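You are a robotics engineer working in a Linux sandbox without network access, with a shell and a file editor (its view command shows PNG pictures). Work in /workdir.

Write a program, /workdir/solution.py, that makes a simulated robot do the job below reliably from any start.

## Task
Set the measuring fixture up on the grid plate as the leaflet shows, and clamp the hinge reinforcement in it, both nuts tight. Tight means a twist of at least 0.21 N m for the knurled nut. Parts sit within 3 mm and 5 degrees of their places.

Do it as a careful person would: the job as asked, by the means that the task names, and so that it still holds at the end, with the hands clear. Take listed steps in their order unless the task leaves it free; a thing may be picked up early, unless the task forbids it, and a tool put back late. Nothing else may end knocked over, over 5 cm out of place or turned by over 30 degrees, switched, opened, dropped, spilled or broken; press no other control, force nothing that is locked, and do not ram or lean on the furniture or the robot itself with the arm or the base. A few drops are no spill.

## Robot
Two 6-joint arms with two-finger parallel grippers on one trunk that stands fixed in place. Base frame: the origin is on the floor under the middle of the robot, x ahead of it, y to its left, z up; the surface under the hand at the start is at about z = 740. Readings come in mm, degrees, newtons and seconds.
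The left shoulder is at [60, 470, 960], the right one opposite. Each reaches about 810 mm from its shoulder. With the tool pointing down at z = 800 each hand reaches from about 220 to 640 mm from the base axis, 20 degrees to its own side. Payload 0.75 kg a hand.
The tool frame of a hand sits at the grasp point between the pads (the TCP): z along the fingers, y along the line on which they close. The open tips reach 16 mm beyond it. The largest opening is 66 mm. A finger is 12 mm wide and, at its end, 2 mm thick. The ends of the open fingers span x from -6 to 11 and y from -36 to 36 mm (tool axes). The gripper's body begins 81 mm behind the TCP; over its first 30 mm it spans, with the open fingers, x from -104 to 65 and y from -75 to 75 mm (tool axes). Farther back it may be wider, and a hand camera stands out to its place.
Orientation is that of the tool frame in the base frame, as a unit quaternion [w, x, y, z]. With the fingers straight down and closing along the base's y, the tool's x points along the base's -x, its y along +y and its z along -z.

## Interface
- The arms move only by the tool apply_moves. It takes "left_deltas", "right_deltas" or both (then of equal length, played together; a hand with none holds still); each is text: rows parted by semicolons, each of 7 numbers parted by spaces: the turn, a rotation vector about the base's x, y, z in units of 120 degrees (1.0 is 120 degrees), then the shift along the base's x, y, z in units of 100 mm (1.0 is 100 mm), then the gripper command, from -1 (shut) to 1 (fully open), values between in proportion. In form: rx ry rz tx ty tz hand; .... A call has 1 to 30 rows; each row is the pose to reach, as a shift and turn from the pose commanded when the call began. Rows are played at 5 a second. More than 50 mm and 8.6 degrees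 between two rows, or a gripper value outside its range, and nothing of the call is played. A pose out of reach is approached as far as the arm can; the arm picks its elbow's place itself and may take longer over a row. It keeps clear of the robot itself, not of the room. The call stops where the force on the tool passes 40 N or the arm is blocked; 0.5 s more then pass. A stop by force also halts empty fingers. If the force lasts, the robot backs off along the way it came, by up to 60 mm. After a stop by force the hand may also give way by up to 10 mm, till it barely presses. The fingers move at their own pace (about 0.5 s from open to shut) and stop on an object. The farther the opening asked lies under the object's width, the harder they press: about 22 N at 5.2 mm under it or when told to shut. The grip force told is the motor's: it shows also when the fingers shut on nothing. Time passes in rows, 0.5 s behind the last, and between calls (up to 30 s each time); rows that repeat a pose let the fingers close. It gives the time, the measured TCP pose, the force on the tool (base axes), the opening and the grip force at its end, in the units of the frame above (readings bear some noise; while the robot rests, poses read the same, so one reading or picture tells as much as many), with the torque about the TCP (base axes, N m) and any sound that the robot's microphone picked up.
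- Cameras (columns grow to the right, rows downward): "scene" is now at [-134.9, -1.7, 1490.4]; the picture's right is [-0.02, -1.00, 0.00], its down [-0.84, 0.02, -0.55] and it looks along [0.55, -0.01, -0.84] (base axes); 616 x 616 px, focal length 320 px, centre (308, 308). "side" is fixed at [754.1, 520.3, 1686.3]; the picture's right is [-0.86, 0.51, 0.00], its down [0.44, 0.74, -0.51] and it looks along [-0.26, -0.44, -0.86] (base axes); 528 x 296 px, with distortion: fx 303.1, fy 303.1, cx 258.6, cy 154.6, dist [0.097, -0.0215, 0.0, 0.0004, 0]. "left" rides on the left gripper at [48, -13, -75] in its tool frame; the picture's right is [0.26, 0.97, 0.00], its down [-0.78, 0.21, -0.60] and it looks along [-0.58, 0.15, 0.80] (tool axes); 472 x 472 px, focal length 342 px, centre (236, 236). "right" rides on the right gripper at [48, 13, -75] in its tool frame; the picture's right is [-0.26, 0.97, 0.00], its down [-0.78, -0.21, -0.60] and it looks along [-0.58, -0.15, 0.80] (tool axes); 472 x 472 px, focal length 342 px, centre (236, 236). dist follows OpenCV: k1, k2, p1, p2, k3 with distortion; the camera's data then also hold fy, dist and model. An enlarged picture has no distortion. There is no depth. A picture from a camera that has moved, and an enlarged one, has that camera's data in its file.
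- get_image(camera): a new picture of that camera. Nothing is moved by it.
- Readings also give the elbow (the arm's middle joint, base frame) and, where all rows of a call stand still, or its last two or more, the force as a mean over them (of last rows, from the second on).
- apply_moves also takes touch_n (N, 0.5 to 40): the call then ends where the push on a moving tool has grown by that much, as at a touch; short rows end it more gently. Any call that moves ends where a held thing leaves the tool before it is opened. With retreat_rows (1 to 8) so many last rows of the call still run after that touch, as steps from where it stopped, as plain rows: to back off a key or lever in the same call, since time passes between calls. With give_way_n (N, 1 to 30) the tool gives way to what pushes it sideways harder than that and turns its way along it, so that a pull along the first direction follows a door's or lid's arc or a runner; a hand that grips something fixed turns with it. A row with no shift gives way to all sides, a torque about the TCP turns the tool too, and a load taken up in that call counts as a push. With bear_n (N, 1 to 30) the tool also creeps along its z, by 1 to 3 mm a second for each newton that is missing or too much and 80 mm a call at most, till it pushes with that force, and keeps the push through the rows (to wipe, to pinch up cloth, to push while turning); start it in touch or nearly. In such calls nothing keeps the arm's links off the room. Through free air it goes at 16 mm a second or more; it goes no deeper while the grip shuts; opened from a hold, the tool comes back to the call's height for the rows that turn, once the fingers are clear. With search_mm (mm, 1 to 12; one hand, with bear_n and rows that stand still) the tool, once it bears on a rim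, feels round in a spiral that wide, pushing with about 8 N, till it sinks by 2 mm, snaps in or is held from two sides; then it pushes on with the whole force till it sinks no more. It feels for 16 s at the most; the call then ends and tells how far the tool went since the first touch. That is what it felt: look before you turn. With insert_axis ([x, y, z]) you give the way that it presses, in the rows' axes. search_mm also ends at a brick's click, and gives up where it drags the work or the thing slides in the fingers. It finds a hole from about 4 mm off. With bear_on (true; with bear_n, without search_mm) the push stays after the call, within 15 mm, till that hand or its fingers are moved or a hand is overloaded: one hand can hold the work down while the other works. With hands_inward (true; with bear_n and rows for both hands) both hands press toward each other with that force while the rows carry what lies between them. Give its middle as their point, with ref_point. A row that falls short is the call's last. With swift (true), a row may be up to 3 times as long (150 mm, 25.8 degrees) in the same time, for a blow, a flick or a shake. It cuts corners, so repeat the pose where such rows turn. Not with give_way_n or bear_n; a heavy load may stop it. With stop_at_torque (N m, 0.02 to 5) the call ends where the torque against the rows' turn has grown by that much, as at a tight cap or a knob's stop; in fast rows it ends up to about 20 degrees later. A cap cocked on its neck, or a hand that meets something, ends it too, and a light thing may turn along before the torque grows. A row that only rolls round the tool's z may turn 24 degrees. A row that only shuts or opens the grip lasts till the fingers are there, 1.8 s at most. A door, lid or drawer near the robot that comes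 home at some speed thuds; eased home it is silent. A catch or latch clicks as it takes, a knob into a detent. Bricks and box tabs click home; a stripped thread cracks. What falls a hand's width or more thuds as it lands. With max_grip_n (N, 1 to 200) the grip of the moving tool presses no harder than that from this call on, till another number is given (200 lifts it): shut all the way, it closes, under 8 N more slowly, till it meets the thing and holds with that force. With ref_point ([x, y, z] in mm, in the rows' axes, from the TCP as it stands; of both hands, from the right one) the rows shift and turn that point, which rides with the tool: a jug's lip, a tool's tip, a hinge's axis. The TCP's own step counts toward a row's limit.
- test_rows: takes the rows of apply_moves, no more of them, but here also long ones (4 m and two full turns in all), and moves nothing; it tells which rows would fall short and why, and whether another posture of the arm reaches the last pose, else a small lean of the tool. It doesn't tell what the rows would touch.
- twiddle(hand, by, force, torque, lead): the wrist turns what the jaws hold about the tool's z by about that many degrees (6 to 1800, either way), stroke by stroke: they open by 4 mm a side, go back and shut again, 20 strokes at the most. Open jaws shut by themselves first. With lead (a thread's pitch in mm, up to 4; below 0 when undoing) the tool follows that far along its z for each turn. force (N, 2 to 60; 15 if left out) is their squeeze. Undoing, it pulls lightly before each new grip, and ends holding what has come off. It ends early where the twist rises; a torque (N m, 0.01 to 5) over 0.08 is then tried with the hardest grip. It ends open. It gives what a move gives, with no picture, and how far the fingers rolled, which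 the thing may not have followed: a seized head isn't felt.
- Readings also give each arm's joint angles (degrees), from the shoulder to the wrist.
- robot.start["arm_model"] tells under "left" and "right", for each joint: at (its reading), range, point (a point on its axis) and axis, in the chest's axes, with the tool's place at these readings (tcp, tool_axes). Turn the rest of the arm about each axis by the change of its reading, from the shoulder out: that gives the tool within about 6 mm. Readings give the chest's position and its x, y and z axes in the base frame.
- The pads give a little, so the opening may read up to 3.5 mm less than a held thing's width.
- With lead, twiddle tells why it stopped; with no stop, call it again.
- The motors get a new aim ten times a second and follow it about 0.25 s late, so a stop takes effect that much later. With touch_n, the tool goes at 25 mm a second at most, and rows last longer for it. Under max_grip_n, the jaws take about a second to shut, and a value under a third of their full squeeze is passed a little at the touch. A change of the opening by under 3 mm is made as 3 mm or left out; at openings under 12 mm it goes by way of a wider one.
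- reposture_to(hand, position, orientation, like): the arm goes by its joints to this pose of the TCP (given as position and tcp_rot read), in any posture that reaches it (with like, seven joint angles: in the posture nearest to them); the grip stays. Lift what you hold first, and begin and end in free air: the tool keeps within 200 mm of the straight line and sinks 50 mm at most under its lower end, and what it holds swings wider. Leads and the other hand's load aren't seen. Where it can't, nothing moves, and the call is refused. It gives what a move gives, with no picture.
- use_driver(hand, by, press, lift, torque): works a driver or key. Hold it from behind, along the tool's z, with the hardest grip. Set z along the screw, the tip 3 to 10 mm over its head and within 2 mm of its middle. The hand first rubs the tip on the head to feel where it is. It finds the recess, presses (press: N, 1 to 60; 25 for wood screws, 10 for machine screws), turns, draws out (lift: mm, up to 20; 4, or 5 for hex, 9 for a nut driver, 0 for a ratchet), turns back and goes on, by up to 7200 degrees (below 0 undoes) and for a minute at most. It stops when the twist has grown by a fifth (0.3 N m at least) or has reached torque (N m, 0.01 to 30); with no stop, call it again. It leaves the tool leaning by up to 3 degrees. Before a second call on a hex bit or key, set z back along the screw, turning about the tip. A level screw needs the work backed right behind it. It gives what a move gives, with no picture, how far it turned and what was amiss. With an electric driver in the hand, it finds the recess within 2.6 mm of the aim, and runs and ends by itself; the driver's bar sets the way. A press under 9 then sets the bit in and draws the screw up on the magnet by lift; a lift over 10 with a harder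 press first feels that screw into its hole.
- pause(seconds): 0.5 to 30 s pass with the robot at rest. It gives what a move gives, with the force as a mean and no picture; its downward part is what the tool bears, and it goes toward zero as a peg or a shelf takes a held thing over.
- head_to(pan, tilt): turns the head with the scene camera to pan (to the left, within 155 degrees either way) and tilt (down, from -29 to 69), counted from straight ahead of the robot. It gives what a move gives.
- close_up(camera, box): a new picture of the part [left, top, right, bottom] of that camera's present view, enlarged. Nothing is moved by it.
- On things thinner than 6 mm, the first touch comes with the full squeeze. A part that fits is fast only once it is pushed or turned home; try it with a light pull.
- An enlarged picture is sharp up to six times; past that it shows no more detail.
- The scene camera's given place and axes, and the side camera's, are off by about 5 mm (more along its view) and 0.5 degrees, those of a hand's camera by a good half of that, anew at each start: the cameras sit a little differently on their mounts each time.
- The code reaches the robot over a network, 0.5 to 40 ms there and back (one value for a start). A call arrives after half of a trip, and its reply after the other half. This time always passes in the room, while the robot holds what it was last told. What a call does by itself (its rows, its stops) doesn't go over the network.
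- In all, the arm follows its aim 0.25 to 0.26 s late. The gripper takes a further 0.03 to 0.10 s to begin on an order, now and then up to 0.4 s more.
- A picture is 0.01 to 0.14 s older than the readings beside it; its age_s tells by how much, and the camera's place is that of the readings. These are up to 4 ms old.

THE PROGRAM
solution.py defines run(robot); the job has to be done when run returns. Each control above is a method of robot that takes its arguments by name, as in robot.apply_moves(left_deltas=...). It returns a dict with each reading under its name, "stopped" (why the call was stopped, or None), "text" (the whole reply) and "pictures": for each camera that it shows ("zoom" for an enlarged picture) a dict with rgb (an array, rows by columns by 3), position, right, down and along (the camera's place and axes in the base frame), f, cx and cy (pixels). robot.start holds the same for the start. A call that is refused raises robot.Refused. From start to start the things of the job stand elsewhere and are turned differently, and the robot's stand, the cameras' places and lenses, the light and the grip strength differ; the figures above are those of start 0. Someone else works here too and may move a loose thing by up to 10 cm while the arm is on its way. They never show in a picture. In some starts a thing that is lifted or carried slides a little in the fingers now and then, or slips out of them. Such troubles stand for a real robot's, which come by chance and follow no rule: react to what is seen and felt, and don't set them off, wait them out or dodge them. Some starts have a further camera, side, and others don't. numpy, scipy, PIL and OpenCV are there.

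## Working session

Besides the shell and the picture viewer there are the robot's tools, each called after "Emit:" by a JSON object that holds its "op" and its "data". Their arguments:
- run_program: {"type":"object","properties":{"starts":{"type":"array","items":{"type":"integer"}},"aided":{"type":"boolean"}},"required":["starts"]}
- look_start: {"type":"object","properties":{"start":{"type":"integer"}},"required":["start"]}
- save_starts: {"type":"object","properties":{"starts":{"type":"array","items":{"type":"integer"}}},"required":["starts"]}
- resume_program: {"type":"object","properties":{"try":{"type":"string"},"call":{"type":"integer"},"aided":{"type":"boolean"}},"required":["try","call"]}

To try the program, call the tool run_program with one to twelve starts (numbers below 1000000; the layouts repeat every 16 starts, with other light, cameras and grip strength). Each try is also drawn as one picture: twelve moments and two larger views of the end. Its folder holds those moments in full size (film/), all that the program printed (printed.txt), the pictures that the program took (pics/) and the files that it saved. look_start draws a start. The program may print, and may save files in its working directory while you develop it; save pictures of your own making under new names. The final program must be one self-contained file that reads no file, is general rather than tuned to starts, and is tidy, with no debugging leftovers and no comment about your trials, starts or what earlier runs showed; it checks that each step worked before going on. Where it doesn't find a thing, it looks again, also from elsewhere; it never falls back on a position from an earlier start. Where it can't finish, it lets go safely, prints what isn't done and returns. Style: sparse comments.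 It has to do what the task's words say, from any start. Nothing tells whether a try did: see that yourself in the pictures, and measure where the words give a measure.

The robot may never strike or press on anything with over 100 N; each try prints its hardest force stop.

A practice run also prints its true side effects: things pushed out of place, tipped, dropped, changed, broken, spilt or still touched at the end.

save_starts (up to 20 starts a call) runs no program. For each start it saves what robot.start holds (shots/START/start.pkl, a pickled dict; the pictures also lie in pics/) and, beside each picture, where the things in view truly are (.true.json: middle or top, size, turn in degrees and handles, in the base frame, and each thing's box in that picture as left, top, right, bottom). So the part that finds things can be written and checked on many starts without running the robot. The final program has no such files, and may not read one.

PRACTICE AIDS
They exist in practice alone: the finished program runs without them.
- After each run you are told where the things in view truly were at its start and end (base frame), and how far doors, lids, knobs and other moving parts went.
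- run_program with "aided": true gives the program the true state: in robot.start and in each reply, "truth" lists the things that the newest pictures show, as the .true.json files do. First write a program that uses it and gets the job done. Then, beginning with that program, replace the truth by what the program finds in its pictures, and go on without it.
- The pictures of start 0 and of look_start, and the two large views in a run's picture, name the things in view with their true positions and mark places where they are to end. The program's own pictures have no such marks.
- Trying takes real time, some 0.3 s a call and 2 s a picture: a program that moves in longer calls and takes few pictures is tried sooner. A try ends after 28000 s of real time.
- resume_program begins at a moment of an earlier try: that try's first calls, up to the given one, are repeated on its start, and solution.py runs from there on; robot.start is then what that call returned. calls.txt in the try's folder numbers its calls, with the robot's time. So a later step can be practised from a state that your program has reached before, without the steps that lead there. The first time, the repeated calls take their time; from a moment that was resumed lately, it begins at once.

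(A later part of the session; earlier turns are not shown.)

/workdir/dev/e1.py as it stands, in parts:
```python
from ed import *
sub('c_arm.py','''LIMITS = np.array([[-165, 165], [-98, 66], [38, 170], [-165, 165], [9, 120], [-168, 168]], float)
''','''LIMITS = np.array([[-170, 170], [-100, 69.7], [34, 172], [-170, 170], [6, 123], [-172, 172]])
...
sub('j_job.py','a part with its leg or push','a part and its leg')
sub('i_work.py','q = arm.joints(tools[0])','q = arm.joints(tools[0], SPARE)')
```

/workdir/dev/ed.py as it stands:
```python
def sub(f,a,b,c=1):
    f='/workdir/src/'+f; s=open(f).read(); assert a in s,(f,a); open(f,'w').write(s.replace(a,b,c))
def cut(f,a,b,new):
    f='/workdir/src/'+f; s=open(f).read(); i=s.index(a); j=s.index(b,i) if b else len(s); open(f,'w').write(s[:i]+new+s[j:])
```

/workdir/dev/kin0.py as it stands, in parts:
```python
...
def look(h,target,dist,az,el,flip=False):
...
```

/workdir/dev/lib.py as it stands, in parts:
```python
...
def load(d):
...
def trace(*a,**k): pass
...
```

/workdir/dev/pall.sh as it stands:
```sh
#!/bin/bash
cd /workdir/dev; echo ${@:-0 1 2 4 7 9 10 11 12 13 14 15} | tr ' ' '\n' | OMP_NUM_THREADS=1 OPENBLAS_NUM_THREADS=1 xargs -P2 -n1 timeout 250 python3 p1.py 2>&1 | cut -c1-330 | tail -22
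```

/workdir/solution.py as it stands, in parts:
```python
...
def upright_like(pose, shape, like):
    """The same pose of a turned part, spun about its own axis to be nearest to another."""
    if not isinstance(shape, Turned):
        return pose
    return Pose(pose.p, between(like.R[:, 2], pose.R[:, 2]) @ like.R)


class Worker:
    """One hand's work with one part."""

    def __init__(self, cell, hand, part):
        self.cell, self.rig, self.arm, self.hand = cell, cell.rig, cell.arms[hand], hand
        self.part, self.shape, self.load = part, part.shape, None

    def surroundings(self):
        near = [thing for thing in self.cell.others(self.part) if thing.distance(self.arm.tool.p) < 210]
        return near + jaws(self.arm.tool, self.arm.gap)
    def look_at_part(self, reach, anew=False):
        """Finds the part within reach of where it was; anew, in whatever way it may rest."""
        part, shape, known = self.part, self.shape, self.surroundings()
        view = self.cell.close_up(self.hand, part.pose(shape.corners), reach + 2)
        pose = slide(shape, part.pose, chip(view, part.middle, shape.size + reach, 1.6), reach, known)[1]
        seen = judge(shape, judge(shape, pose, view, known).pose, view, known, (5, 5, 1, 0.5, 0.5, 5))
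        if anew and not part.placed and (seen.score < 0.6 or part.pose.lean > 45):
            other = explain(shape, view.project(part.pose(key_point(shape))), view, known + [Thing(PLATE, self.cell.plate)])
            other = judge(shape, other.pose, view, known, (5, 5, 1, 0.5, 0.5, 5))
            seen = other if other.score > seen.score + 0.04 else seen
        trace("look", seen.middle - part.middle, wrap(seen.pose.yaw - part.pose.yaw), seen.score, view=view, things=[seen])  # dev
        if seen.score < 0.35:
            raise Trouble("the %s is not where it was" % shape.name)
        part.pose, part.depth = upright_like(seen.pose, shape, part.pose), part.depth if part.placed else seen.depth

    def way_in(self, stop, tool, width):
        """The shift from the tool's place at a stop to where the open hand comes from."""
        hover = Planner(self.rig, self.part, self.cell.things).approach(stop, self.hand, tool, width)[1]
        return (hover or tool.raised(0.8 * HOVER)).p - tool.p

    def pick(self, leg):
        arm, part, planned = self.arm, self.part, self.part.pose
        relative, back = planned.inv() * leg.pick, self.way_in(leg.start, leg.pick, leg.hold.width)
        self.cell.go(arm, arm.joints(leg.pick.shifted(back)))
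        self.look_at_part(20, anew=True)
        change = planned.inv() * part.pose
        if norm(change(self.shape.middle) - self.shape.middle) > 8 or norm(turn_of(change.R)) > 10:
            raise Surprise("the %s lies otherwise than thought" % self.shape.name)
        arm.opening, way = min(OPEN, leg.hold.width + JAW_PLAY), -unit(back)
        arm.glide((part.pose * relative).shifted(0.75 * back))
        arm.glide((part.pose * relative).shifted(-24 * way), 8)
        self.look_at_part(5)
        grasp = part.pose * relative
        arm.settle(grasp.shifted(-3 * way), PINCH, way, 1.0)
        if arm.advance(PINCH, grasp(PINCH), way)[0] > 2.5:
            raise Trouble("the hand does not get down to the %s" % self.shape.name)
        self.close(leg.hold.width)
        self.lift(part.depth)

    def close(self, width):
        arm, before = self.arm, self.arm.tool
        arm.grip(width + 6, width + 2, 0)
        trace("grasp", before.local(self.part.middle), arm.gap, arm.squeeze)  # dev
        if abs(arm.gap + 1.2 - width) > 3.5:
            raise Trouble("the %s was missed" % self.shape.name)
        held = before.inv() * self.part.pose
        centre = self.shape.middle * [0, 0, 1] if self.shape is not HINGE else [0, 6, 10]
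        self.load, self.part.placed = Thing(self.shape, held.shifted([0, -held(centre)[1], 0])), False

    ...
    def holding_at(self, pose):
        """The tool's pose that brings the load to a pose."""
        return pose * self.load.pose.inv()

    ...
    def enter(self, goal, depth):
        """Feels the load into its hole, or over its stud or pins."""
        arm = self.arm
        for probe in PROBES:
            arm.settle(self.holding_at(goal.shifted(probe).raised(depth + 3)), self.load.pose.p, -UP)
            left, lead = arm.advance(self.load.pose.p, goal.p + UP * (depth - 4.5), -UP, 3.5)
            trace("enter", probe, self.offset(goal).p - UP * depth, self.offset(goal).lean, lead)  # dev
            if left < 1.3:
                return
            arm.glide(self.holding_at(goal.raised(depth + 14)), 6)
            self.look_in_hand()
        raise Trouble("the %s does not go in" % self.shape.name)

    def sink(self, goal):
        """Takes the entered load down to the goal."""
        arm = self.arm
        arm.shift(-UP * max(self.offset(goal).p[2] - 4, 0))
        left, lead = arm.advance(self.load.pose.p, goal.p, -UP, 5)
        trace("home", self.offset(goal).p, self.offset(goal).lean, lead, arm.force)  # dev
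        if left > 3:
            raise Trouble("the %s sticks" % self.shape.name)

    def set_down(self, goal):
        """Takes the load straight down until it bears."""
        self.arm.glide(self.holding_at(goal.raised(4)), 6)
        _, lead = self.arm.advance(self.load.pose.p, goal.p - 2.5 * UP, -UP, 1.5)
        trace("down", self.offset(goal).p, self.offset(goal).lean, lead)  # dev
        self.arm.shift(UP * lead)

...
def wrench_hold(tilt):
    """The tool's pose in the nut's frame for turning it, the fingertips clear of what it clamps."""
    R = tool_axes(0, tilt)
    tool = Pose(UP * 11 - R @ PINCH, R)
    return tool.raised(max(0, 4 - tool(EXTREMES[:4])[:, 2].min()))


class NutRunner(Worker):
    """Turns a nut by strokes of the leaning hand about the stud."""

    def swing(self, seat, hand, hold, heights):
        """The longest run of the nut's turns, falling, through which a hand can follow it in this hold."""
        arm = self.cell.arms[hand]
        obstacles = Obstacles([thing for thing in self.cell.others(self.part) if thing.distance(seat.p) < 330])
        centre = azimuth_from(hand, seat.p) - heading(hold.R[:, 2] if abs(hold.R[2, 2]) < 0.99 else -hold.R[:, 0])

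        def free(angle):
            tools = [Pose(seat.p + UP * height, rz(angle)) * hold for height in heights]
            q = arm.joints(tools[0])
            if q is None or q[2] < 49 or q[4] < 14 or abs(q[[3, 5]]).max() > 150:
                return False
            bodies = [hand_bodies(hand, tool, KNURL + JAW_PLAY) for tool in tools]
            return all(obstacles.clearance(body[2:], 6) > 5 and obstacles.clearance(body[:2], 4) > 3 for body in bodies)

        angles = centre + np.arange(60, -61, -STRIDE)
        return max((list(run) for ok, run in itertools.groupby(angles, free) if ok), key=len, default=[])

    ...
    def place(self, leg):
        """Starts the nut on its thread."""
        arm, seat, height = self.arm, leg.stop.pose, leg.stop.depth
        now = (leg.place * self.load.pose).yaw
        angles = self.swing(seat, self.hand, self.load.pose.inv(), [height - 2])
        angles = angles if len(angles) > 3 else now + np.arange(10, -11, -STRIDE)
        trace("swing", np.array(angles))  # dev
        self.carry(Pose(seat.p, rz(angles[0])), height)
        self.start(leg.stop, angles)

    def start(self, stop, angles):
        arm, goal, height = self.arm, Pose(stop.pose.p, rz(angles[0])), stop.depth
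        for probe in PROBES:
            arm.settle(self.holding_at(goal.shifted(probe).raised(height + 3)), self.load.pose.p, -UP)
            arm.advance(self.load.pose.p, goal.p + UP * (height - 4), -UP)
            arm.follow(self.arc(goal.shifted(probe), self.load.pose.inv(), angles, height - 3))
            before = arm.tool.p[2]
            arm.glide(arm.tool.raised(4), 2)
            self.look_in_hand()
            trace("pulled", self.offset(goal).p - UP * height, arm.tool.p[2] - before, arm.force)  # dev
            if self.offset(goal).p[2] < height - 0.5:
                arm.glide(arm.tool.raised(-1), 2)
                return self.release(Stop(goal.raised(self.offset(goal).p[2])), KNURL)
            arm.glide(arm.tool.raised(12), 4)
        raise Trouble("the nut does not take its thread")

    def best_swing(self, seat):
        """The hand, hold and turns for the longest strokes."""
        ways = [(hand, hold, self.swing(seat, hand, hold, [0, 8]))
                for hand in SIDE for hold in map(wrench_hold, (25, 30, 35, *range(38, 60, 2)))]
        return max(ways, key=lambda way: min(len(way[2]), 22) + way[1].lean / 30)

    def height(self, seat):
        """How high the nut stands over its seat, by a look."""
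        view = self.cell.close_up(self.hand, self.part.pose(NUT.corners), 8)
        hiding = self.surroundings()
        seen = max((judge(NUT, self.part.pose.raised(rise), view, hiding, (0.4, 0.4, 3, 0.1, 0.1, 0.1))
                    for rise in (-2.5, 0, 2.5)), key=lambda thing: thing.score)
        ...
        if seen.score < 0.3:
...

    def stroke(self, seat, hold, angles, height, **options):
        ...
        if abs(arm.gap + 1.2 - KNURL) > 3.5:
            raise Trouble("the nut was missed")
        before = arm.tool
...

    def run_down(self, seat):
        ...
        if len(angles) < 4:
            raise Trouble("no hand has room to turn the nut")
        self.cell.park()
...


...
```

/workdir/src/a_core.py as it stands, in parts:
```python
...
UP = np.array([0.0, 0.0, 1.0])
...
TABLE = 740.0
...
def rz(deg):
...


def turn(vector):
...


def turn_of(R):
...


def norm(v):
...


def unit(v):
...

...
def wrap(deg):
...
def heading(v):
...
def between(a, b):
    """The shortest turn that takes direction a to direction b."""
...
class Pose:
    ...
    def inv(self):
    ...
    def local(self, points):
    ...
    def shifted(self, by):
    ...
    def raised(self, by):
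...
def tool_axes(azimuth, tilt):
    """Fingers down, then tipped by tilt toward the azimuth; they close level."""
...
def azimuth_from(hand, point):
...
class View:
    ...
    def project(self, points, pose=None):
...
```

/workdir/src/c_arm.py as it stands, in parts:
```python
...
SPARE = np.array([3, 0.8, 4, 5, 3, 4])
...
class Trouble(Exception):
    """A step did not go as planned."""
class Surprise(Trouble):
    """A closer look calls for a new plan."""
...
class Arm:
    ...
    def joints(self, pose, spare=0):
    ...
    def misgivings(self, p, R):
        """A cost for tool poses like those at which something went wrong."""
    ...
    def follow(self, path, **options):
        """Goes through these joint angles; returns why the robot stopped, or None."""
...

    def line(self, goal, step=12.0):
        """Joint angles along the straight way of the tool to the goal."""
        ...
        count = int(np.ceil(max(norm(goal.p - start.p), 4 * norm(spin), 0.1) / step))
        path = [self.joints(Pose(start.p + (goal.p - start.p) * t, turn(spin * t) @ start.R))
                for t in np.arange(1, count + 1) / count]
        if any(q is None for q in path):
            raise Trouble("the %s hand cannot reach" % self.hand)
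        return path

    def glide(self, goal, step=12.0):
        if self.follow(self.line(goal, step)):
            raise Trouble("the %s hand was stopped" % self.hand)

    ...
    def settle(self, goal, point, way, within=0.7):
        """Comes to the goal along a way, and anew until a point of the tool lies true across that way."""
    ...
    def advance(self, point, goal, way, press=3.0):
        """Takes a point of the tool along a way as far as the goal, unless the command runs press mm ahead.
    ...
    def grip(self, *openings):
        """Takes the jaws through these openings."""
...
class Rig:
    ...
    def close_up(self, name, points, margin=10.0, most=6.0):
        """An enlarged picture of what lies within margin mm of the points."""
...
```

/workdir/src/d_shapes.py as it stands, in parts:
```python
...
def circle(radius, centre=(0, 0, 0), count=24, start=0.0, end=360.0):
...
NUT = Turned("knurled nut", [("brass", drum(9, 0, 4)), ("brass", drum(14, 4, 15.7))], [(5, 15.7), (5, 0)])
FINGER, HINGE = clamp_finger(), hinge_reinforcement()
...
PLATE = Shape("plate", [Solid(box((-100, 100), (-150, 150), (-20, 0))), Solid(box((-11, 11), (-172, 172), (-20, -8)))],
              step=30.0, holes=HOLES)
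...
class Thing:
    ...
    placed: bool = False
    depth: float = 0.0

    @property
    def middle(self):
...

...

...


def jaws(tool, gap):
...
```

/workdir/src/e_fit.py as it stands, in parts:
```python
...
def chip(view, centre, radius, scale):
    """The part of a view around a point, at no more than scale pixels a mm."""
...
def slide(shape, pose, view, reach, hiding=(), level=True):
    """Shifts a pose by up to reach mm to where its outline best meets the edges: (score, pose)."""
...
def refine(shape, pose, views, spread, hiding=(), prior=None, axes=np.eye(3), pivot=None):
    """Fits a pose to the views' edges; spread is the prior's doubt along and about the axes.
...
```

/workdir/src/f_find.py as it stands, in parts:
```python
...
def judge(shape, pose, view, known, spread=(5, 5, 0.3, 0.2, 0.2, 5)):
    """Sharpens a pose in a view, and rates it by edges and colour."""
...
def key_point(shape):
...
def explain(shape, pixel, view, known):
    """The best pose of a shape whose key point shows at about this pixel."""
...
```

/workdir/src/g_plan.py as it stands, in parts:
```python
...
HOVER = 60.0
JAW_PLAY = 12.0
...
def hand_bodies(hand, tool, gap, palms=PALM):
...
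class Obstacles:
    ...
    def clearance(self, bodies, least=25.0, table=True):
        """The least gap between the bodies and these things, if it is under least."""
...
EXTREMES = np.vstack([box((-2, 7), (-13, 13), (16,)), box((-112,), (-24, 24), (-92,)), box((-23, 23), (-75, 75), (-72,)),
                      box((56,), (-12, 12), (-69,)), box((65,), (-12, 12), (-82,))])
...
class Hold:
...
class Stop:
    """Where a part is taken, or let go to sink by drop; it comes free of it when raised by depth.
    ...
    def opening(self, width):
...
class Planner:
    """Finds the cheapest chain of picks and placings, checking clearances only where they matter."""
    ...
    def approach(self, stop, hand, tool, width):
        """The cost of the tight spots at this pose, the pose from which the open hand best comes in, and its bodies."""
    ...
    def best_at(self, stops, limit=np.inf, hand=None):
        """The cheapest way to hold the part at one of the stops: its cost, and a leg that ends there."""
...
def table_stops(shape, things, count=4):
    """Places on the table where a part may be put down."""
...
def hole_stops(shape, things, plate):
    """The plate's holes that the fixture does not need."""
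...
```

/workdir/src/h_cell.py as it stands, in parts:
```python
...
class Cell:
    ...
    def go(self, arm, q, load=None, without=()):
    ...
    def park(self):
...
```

```bash
cd /workdir; cat > src/i_work.py <<'E'


# ---------------------------------------------------------------- taking and placing

PINCH = np.array([2.5, 0, 8])
PROBES = np.vstack([[0, 0, 0], circle(1.2, count=6)[[3, 0, 2, 4, 1, 5]], circle(2.3, count=8)[[4, 0, 2, 6, 3, 5, 1, 7]]])
CLOSELY = (5, 5, 1, 0.5, 0.5, 5)


def upright_like(pose, shape, like):
    """The same pose of a turned part, spun about its own axis to be nearest to another."""
    if not isinstance(shape, Turned):
        return pose
    return Pose(pose.p, between(like.R[:, 2], pose.R[:, 2]) @ like.R)


def apart(shape, a, b):
    """The distance and the angle between two poses of a part."""
    return norm(a(shape.middle) - b(shape.middle)), norm(turn_of(upright_like(a, shape, b).R @ b.R.T))


class Worker:
    """One hand's work with one part."""

    def __init__(self, cell, hand, part):
        self.cell, self.rig, self.arm, self.hand = cell, cell.rig, cell.arms[hand], hand
        self.part, self.shape = part, part.shape
        self.load, self.width, self.free_level = None, 0.0, 0.0

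    def surroundings(self):
        near = [thing for thing in self.cell.others(self.part) if thing.distance(self.arm.tool.p) < 210]
        return near + jaws(self.arm.tool, self.arm.gap)

    def look_at_part(self, reach, anew=False):
        """The part's pose as seen within reach of where it was; anew, in whatever way it may rest."""
        part, shape, known = self.part, self.shape, self.surroundings()
        view = self.cell.close_up(self.hand, part.pose(shape.corners), reach + 2)
        pose = slide(shape, part.pose, chip(view, part.middle, shape.size + reach, 1.6), reach, known)[1]
        seen = judge(shape, judge(shape, pose, view, known).pose, view, known, CLOSELY)
        if anew and not part.depth and (seen.score < 0.6 or part.pose.lean > 45):
            other = explain(shape, view.project(part.pose(key_point(shape))), view, known + [Thing(PLATE, self.cell.plate)])
            other = judge(shape, other.pose, view, known, CLOSELY)
            seen = other if other.score > seen.score + 0.04 else seen
        trace("look", seen.middle - part.middle, wrap(seen.pose.yaw - part.pose.yaw), seen.score, view=view, things=[seen])  # dev
        if seen.score < 0.35:
            raise Trouble("the %s is not where it was" % shape.name)
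        pose = upright_like(seen.pose, shape, part.pose)
        shift, spin = seen.middle - part.middle, turn_of(pose.R @ part.pose.R.T)
        part.depth = max(seen.depth, part.depth * (norm(shift[:2]) < 6))
        if abs(shift[2]) < 3 and norm(spin[:2]) < 4:
            part.pose = part.pose.turned(rz(spin[2]), part.middle).shifted(shift * [1, 1, 0])
        else:
            part.pose = pose
        return pose

    def way_in(self, stop, tool):
        """The shift from the tool's place at a stop to where the open hand comes from."""
        hover = Planner(self.rig, self.part, self.cell.things).approach(stop, self.hand, tool, self.width)[1]
        return (hover or tool.raised(0.8 * HOVER)).p - tool.p

    def grasp(self, leg):
        arm, planned, self.width = self.arm, self.part.pose, leg.hold.width
        relative, back = planned.inv() * leg.pick, self.way_in(leg.start, leg.pick)
        self.cell.park(but=self.hand)
        self.cell.go(arm, arm.joints(leg.pick.shifted(back)))
        seen = self.look_at_part(20, anew=True)
        distance, angle = apart(self.shape, seen, planned)
        if distance > 8 or angle > 10 or arm.joints(seen * relative, 0.3 * SPARE) is None:
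            raise Surprise("the %s lies otherwise than thought" % self.shape.name)
        arm.opening, way, self.free_level = leg.start.opening(self.width), -unit(back), leg.pick.p[2] + 30
        arm.glide((seen * relative).shifted(0.75 * back))
        arm.glide((seen * relative).shifted(-24 * way), 8)
        seen = self.look_at_part(5)
        arm.settle((seen * relative).shifted(-3 * way), PINCH, way, 1.0)
        if arm.advance(PINCH, (seen * relative)(PINCH), way)[0] > 2.5:
            raise Trouble("the hand does not get down to the %s" % self.shape.name)
        self.close(seen * planned.inv() * leg.start.pose)

    def close(self, pose):
        """Shuts the jaws on the part, which comes to about this pose, centred between them."""
        arm, held = self.arm, self.arm.tool.inv() * pose
        arm.grip(*np.arange(arm.opening - 6, self.width, -4), 0)
        trace("grasp", held(self.shape.middle), arm.gap, arm.squeeze)  # dev
        if abs(arm.gap + 1.2 - self.width) > 3.5:
            raise Trouble("the %s was missed" % self.shape.name)
        centre = self.shape.middle * [0, 0, 1] if self.shape is not HINGE else [0, 6, 10]
        self.load = Thing(self.shape, held.shifted([0, -held(centre)[1], 0]), 0.0)
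        self.free_level = arm.tool.p[2] + self.part.depth + 25

    def lift(self):
        self.arm.glide(self.arm.tool.raised(self.part.depth + 8), 4)
        self.arm.glide(self.arm.tool.raised(22))
        self.look_in_hand()

    def slid(self, view, hiding):
        """The likeliest poses of the load if it has slid or tipped between the pads."""
        tool, shape, found = self.arm.tool, self.shape, []
        pose = tool * self.load.pose
        sight, part = unit(pose(shape.middle) - view.pose.p), chip(view, pose(shape.middle), shape.size + 16, 2.2)
        for depth, tip in itertools.product(np.arange(-12, 13, 3), np.arange(-24, 25, 6)):
            start = pose.turned(turn(tool.R[:, 1] * tip), tool(PINCH)).shifted(depth * sight)
            score, moved = slide(shape, start, part, 11, hiding, level=False)
            aside = (moved.p - start.p) @ tool.R[:, 1] + depth * sight @ tool.R[:, 1]
            found.append((score - 0.002 * aside ** 2, moved.shifted(-0.5 * aside * tool.R[:, 1])))
        return [pose for _, pose in sorted(found, key=lambda item: -item[0])[:3]]

    def look_in_hand(self):
        """Finds how the load sits in the jaws."""
        tool, shape, hiding = self.arm.tool, self.shape, self.surroundings()
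        if self.arm.gap < self.width - 6:
            raise Trouble("the %s has left the hand" % shape.name)
        known = tool * self.load.pose
        view = self.cell.close_up(self.hand, known(shape.corners), 13)

        def fit(pose, prior):
            return refine(shape, pose, [chip(view, pose(shape.middle), shape.size + 4, 9)], (1.5, 1, 1.5, 1, 5, 1),
                          hiding, prior, tool.R, prior.local(tool(PINCH)))[:2]

        near = slide(shape, known, chip(view, known(shape.middle), shape.size + 8, 3), 4, hiding, level=False)[1]
        pose, score = fit(near, known)
        other, better = max((fit(start, start) for start in self.slid(view, hiding)), key=lambda item: item[1])
        trace("wide", score, better, apart(shape, other, pose))  # dev
        if better > score + 0.08:
            pose, score = other, better
        held, pivot = upright_like(tool.inv() * pose, shape, self.load.pose), self.load.pose.local(PINCH)
        trace("in hand", score, held(pivot) - self.load.pose(pivot), turn_of(held.R @ self.load.pose.R.T),  # dev
              view=view, things=[Thing(shape, pose)])  # dev
        if score < 0.3:
            raise Trouble("the %s is not seen in the hand" % shape.name)
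        self.load.pose = held

    def holding_at(self, pose):
        """The tool's pose that brings the load to a pose."""
        return pose * self.load.pose.inv()

    def offset(self, goal):
        return goal.inv() * self.arm.tool * self.load.pose

    def carry(self, goal, depth):
        self.free_level = 0.0
        self.cell.go(self.arm, self.arm.joints(self.holding_at(goal.raised(depth + 16))), self.load, [self.part])
        self.free_level = self.arm.tool.p[2]
        self.look_in_hand()

    def probes(self, goal):
        """The goal, then places around it."""
        return [goal.shifted(probe) for probe in PROBES @ rz(azimuth_from(self.hand, goal.p)).T]

    def enter(self, goal, depth):
        """Feels the load into its hole, or over its stud or pins."""
        arm = self.arm
        for probe in self.probes(goal):
            arm.settle(self.holding_at(probe.raised(depth + 3)), self.load.pose.p, -UP)
            left, lead = arm.advance(self.load.pose.p, goal.p + UP * (depth - 4.5), -UP, 3.5)
            trace("enter", probe.p - goal.p, self.offset(goal).p - UP * depth, self.offset(goal).lean, lead)  # dev
            if left < 1.3:
                return
            arm.glide(self.holding_at(goal.raised(depth + 14)), 6)
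            self.look_in_hand()
        raise Trouble("the %s does not go in" % self.shape.name)

    def sink(self, goal):
        """Takes the entered load down to the goal."""
        arm = self.arm
        arm.shift(-UP * max(self.offset(goal).p[2] - 4, 0))
        left, lead = arm.advance(self.load.pose.p, goal.p, -UP, 5)
        trace("home", self.offset(goal).p, self.offset(goal).lean, lead, arm.force)  # dev
        if left > 3:
            raise Trouble("the %s sticks" % self.shape.name)

    def set_down(self, goal):
        """Takes the load straight down until it bears."""
        self.arm.glide(self.holding_at(goal.raised(4)), 6)
        _, lead = self.arm.advance(self.load.pose.p, goal.p - 2.5 * UP, -UP, 1.5)
        trace("down", self.offset(goal).p, self.offset(goal).lean, lead)  # dev
        self.arm.shift(UP * lead)

    def release(self, stop):
        """Opens by degrees, so that the part does not jump, and withdraws."""
        self.part.pose = upright_like(stop.seat, self.shape, self.arm.tool * self.load.pose)
        self.part.depth, self.load = stop.depth + stop.drop, None
        self.arm.grip(*np.maximum(self.width + np.array([-3.5, -3.5, 0, 0, 4, JAW_PLAY]), 12))
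        self.arm.glide(self.arm.tool.shifted(self.way_in(stop, self.arm.tool)), 10)
        self.free_level = 0.0

    def check(self):
        """Whether the part rests as it was meant to."""
        meant = self.part.pose
        distance, angle = apart(self.shape, self.look_at_part(5, anew=True), meant)
        if distance < 2.5 and angle < 3.2:
            self.part.pose = meant
        return self.part.pose is meant

    def place(self, leg):
        stop = leg.stop
        goal = upright_like(stop.pose, self.shape, leg.place * self.load.pose)
        self.carry(goal, stop.depth)
        if stop.depth:
            self.enter(goal, stop.depth)
            self.sink(goal.raised(0 if stop.drop else 1.5))
        else:
            self.set_down(goal)
        self.release(stop)
        return self.check()

    def shove(self, leg):
        """Pushes another part along the table with the load."""
        arm, stop = self.arm, leg.stop
        start = upright_like(stop.pose, self.shape, leg.place * self.load.pose)
        self.carry(start, 5)
        arm.settle(self.holding_at(start), self.load.pose.p, -UP, 1.0)
        arm.glide(self.holding_at(start.shifted(stop.shove)), 3)
        stop.shoved.pose = stop.shoved.pose.shifted(stop.shove - 7 * unit(stop.shove))
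        arm.glide(arm.tool.shifted(-5 * unit(stop.shove)), 3)
        arm.glide(arm.tool.raised(25))
        self.put_down()

    def put_down(self):
        """Sets the load down at a free place."""
        self.look_in_hand()
        others, hold = self.cell.others(self.part), Hold(self.load.pose.inv(), self.width, 0)
        stops = table_stops(self.shape, others, 8) + hole_stops(self.shape, others, self.cell.plate)
        leg = Planner(self.rig, self.part, self.cell.things, [hold]).best_at(stops, hand=self.hand)[1]
        if leg is None:
            raise Trouble("there is no place for the %s" % self.shape.name)
        Worker.place(self, leg)

    def move(self, leg):
        """Does a leg of the part's way; returns whether the part rests at its end."""
        self.grasp(leg)
        if self.shape is FINGER and norm(self.part.pose.p - leg.stop.seat.p) < 3:
            self.arm.glide(self.holding_at(leg.stop.seat), 2)
            self.release(leg.stop)
            return self.check()
        self.lift()
        return self.shove(leg) if leg.stop.shoved else self.place(leg)

    def rise(self):
        if self.arm.tool.p[2] < self.free_level - 2:
            self.arm.glide(self.arm.tool.raised(self.free_level - self.arm.tool.p[2]), 5)

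    def back_out(self):
        """After trouble, leaves the hand empty and free."""
        arm = self.arm
        for _ in range(4):
            if not self.load or arm.gap < self.width - 6:
                break
            with contextlib.suppress(Trouble):
                self.rise()
                self.put_down()
            arm.setbacks.append(arm.tool)
        if self.load and arm.gap > self.width - 6:
            self.lower()
        if self.load:
            self.part.pose, self.load = arm.tool * self.load.pose, None
            self.cell.things.remove(self.part)
        arm.grip(max(arm.opening, arm.gap + JAW_PLAY, self.width + JAW_PLAY))
        self.rise()

    def lower(self):
        """Takes the load straight down onto whatever is below."""
        with contextlib.suppress(Trouble):
            for _ in range(6):
                if self.arm.advance(PINCH, UP * TABLE, -UP)[1] > 3:
                    break


# ---------------------------------------------------------------- running a nut down its stud

PITCH, KNURL, STRIDE, TIGHT = 1.25, 28.0, 4.0, 0.21


def wrench_hold(tilt):
    """The tool's pose in the nut's frame for turning it, the fingertips clear of what it clamps."""
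    R = tool_axes(0, tilt)
    tool = Pose(UP * 11 - R @ PINCH, R)
    return tool.raised(max(0, 4 - tool(EXTREMES[:4])[:, 2].min()))


class NutRunner(Worker):
    """Turns a nut by strokes of the leaning hand about the stud."""

    def swing(self, seat, hand, hold, heights):
        """The longest run of the nut's turns, falling, through which a hand can follow it in this hold."""
        arm = self.cell.arms[hand]
        obstacles = Obstacles([thing for thing in self.cell.others(self.part) if thing.distance(seat.p) < 330])
        centre = azimuth_from(hand, seat.p) - heading(hold.R[:, 2] if abs(hold.R[2, 2]) < 0.99 else -hold.R[:, 0])

        def free(angle):
            tools = [Pose(seat.p + UP * height, rz(angle)) * hold for height in heights]
            q = arm.joints(tools[0], SPARE)
            if q is None or q[2] < 49 or q[4] < 14 or abs(q[[3, 5]]).max() > 150:
                return False
            bodies = [hand_bodies(hand, tool, KNURL + JAW_PLAY) for tool in tools]
            return all(obstacles.clearance(body[2:], 6) > 5 and obstacles.clearance(body[:2], 4) > 3 for body in bodies)

        angles = centre + np.arange(60, -61, -STRIDE)
        return max((list(run) for ok, run in itertools.groupby(angles, free) if ok), key=len, default=[])

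    def arc(self, seat, hold, angles, height):
        poses = [Pose(seat.p + UP * (height + PITCH * (angle - angles[0]) / 360), rz(angle)) * hold for angle in angles]
        return self.arm.through(poses)

    def place(self, leg):
        """Starts the nut on its thread."""
        seat, height = leg.stop.pose, leg.stop.depth
        now = (leg.place * self.load.pose).yaw
        angles = self.swing(seat, self.hand, self.load.pose.inv(), [height - 2])
        angles = angles if len(angles) > 3 else now + np.arange(10, -11, -STRIDE)
        trace("swing", len(angles))  # dev
        goal = Pose(seat.p, rz(angles[0]))
        self.carry(goal, height)
        return self.start(goal, height, angles)

    def start(self, goal, height, angles):
        """Presses the nut on and turns it, until a light pull leaves it there."""
        arm = self.arm
        for probe in self.probes(goal):
            arm.settle(self.holding_at(probe.raised(height + 3)), self.load.pose.p, -UP)
            arm.advance(self.load.pose.p, goal.p + UP * (height - 4), -UP)
            arm.follow(self.arc(probe, self.load.pose.inv(), angles, height - 3))
            arm.glide(arm.tool.raised(4), 2)
            self.look_in_hand()
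            trace("pulled", self.offset(goal).p - UP * height, arm.force)  # dev
            if self.offset(goal).p[2] < height - 0.5:
                arm.glide(arm.tool.raised(-1), 2)
                self.release(Stop(goal.raised(self.offset(goal).p[2])))
                self.part.depth = 4
                return True
            arm.glide(arm.tool.raised(12), 4)
        raise Trouble("the nut does not take its thread")

    def best_swing(self, seat):
        """The hand, hold and turns for the longest strokes."""
        def merit(way):
            hand, hold, angles = way
            tool = Pose(seat.p, rz(np.mean(angles or [0]))) * hold
            return min(len(angles), 22) + hold.lean / 30 - self.cell.arms[hand].misgivings(tool.p, tool.R)

        return max(((hand, hold, self.swing(seat, hand, hold, [0, 8]))
                    for hand in SIDE for hold in map(wrench_hold, (25, 30, 35, *range(38, 60, 2)))), key=merit)

    def height(self, seat):
        """How high the nut stands over its seat, by a look."""
        view = self.cell.close_up(self.hand, self.part.pose(NUT.corners), 8)
        hiding = self.surroundings()
        seen = max((judge(NUT, self.part.pose.raised(rise), view, hiding, (0.4, 0.4, 3, 0.1, 0.1, 0.1))
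                    for rise in (-5, -2.5, 0, 2.5)), key=lambda thing: thing.score)
        trace("nut", seen.pose.p - seat.p, seen.score, view=view, things=[seen])  # dev
        if seen.score < 0.3:
            self.part.doubted = True
            raise Trouble("the nut is not seen on its stud")
        self.part.pose = seat.raised(max(seen.pose.p[2] - seat.p[2], 0))
        return self.part.pose.p[2] - seat.p[2]

    def stroke(self, seat, hold, angles, height, **options):
        """Grips, turns, lets go and swings back; returns how far the hand turned and whether the twist stopped it."""
        arm, path = self.arm, self.arc(seat, hold, angles, height)
        arm.grip(0)
        if abs(arm.gap + 1.2 - KNURL) > 3.5:
            raise Trouble("the nut was missed")
        before = arm.tool
        stopped = arm.follow(path[1:], **options)
        turned = -turn_of(arm.tool.R @ before.R.T)[2]
        trace("stroke", (arm.tool * hold.inv()).p - seat.p - UP * height, turned, arm.moment[2], arm.force, arm.gap, arm.squeeze)  # dev
        arm.grip(KNURL + JAW_PLAY)
        if arm.follow([q for q, angle in zip(path, angles) if angles[0] - angle < max(turned - 2, 1)][::-1]):
            raise Trouble("the %s hand was stopped" % self.hand)
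        return turned, "torque" in (stopped or "")

    def spin(self, seat, hold, angles, height, drop):
        """Strokes for the nut to sink by drop, or until it keeps resisting."""
        sunk, stalls = 0.0, 0
        while sunk < drop and stalls < 3:
            turned, stalled = self.stroke(seat, hold, angles, max(height - sunk, 0), stop_at_torque=0.3)
            sunk, stalls = sunk + PITCH * max(turned, 10) / 360, (stalls + 1) * stalled

    def tighten(self, seat, hold, angles):
        """Turns with the whole grip until the nut meets the wanted twist twice running."""
        for _ in range(5):
            for _ in range(3):
                self.stroke(seat, hold, angles, 0)
            if all(self.stroke(seat, hold, angles, 0, stop_at_torque=TIGHT)[1] for _ in range(2)):
                return True
        return False

    def take_position(self, seat):
        """Brings the open jaws around the nut; returns the hold and the turns of a stroke."""
        self.hand, hold, angles = self.best_swing(seat)
        trace("strokes", self.hand, 180 - hold.lean, len(angles))  # dev
        if len(angles) < 4:
            raise Trouble("no hand has room to turn the nut")
        arm = self.arm = self.cell.arms[self.hand]
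        first = Pose(self.part.pose.p, rz(angles[0])) * hold
        self.cell.park(but=self.hand)
        self.cell.go(arm, arm.joints(first.raised(30)))
        arm.opening, self.free_level = KNURL + JAW_PLAY, first.p[2] + 30
        arm.glide(first.raised(20), 8)
        arm.glide(first, 4)
        return hold, np.linspace(angles[0], angles[-1], len(angles) // 2 + 1)

    def run_down(self, seat):
        """Turns the nut down to its seat and tight; returns whether the twist was felt."""
        hold, angles = self.take_position(seat)
        heights = [self.height(seat)]
        while heights[-1] > 1.5:
            self.spin(seat, hold, angles, heights[-1], min(2.5, heights[-1] - 0.5))
            heights.append(self.height(seat))
            if len(heights) > 3 and heights[-4] - heights[-1] < 1:
                self.part.placed = heights[-1] < 8.5
                raise Trouble("the nut does not go down")
        self.spin(seat, hold, angles, heights[-1], heights[-1] + 0.5)
        finger = min((t for t in self.cell.things if t.shape is FINGER), key=lambda t: norm(t.pose.p - seat.p))  # dev
        Worker(self.cell, self.hand, copy.copy(finger)).look_at_part(3) if False else None  # dev
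        felt = self.tighten(seat, hold, angles[:7])
        if self.height(seat) > 1.5:
            raise Trouble("the nut is not down")
        self.rise()
        return felt
E
python3 - <<'E'
import sys; sys.path.insert(0,'/workdir/dev')
from ed import *
cut('i_work.py','        finger = min((t for','        felt = self.tighten','')
sub('c_arm.py','''        path = [self.joints(Pose(start.p + (goal.p - start.p) * t, turn(spin * t) @ start.R))
                for t in np.arange(1, count + 1) / count]
        if any(q is None for q in path):
            raise Trouble("the %s hand cannot reach" % self.hand)
        return path
''','''        return self.through(Pose(start.p + (goal.p - start.p) * t, turn(spin * t) @ start.R)
                            for t in np.arange(1, count + 1) / count)
''')
sub('c_arm.py','''    def line(self, goal''','''    def through(self, poses):
        path = [self.joints(pose) for pose in poses]
        if any(q is None for q in path):
            raise Trouble("the %s hand cannot reach" % self.hand)
        return path

    def line(self, goal''')
sub('d_shapes.py','''    depth: float = 0.0
''','''    depth: float = 0.0
    doubted: bool = False
''')
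E
head -20 src/a_core.py; sed -n '/^class View/,/^# ---/p' src/a_core.py
```

```text
"""Sets up the measuring fixture on the grid plate and clamps the hinge reinforcement in it."""
import copy
import functools
import itertools
from dataclasses import dataclass

import cv2
import numpy as np
from scipy.optimize import least_squares
from scipy.spatial import ConvexHull
from scipy.spatial.transform import Rotation

cv2.setNumThreads(1)

# ---------------------------------------------------------------- geometry (mm, degrees)

UP = np.array([0.0, 0.0, 1.0])
DOWN = np.diag([-1.0, 1.0, -1.0])
TABLE = 740.0

class View:
    """A picture with the pose of its camera (x right, y down, z along)."""

    def __init__(self, picture):
        self.rgb = np.asarray(picture["rgb"])[..., :3]
        self.f = float(picture["f"])
        self.centre = np.array([picture["cx"], picture["cy"]], float) - 0.5
        self.size = np.array(self.rgb.shape[1::-1])
        axes = np.column_stack([picture["right"], picture["down"], picture["along"]])
        self.pose = Pose(picture["position"], orthonormal(axes))

    def project(self, points, pose=None):
        X = (pose or self.pose).local(points)
        return self.centre + self.f * X[..., :2] / np.maximum(X[..., 2:], 1.0)

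    def rays(self, uv):
        xy = (np.asarray(uv, float) - self.centre) / self.f
        return np.concatenate([xy, np.ones_like(xy[..., :1])], -1) @ self.pose.R.T

    def on_level(self, uv, z):
        d = self.rays(uv)
        return self.pose.p + d * ((z - self.pose.p[2]) / np.minimum(d[..., 2], -1e-6))[..., None]

    def inside(self, uv, margin=0):
        return ((uv >= margin) & (uv <= self.size - 1 - margin)).all(-1)


def sample(image, uv):
    flat = np.asarray(uv, np.float32).reshape(-1, uv.shape[-2], 2)
    values = cv2.remap(image, flat, None, cv2.INTER_LINEAR, borderMode=cv2.BORDER_REPLICATE)
    return values.reshape(uv.shape[:-1] + image.shape[2:])
```

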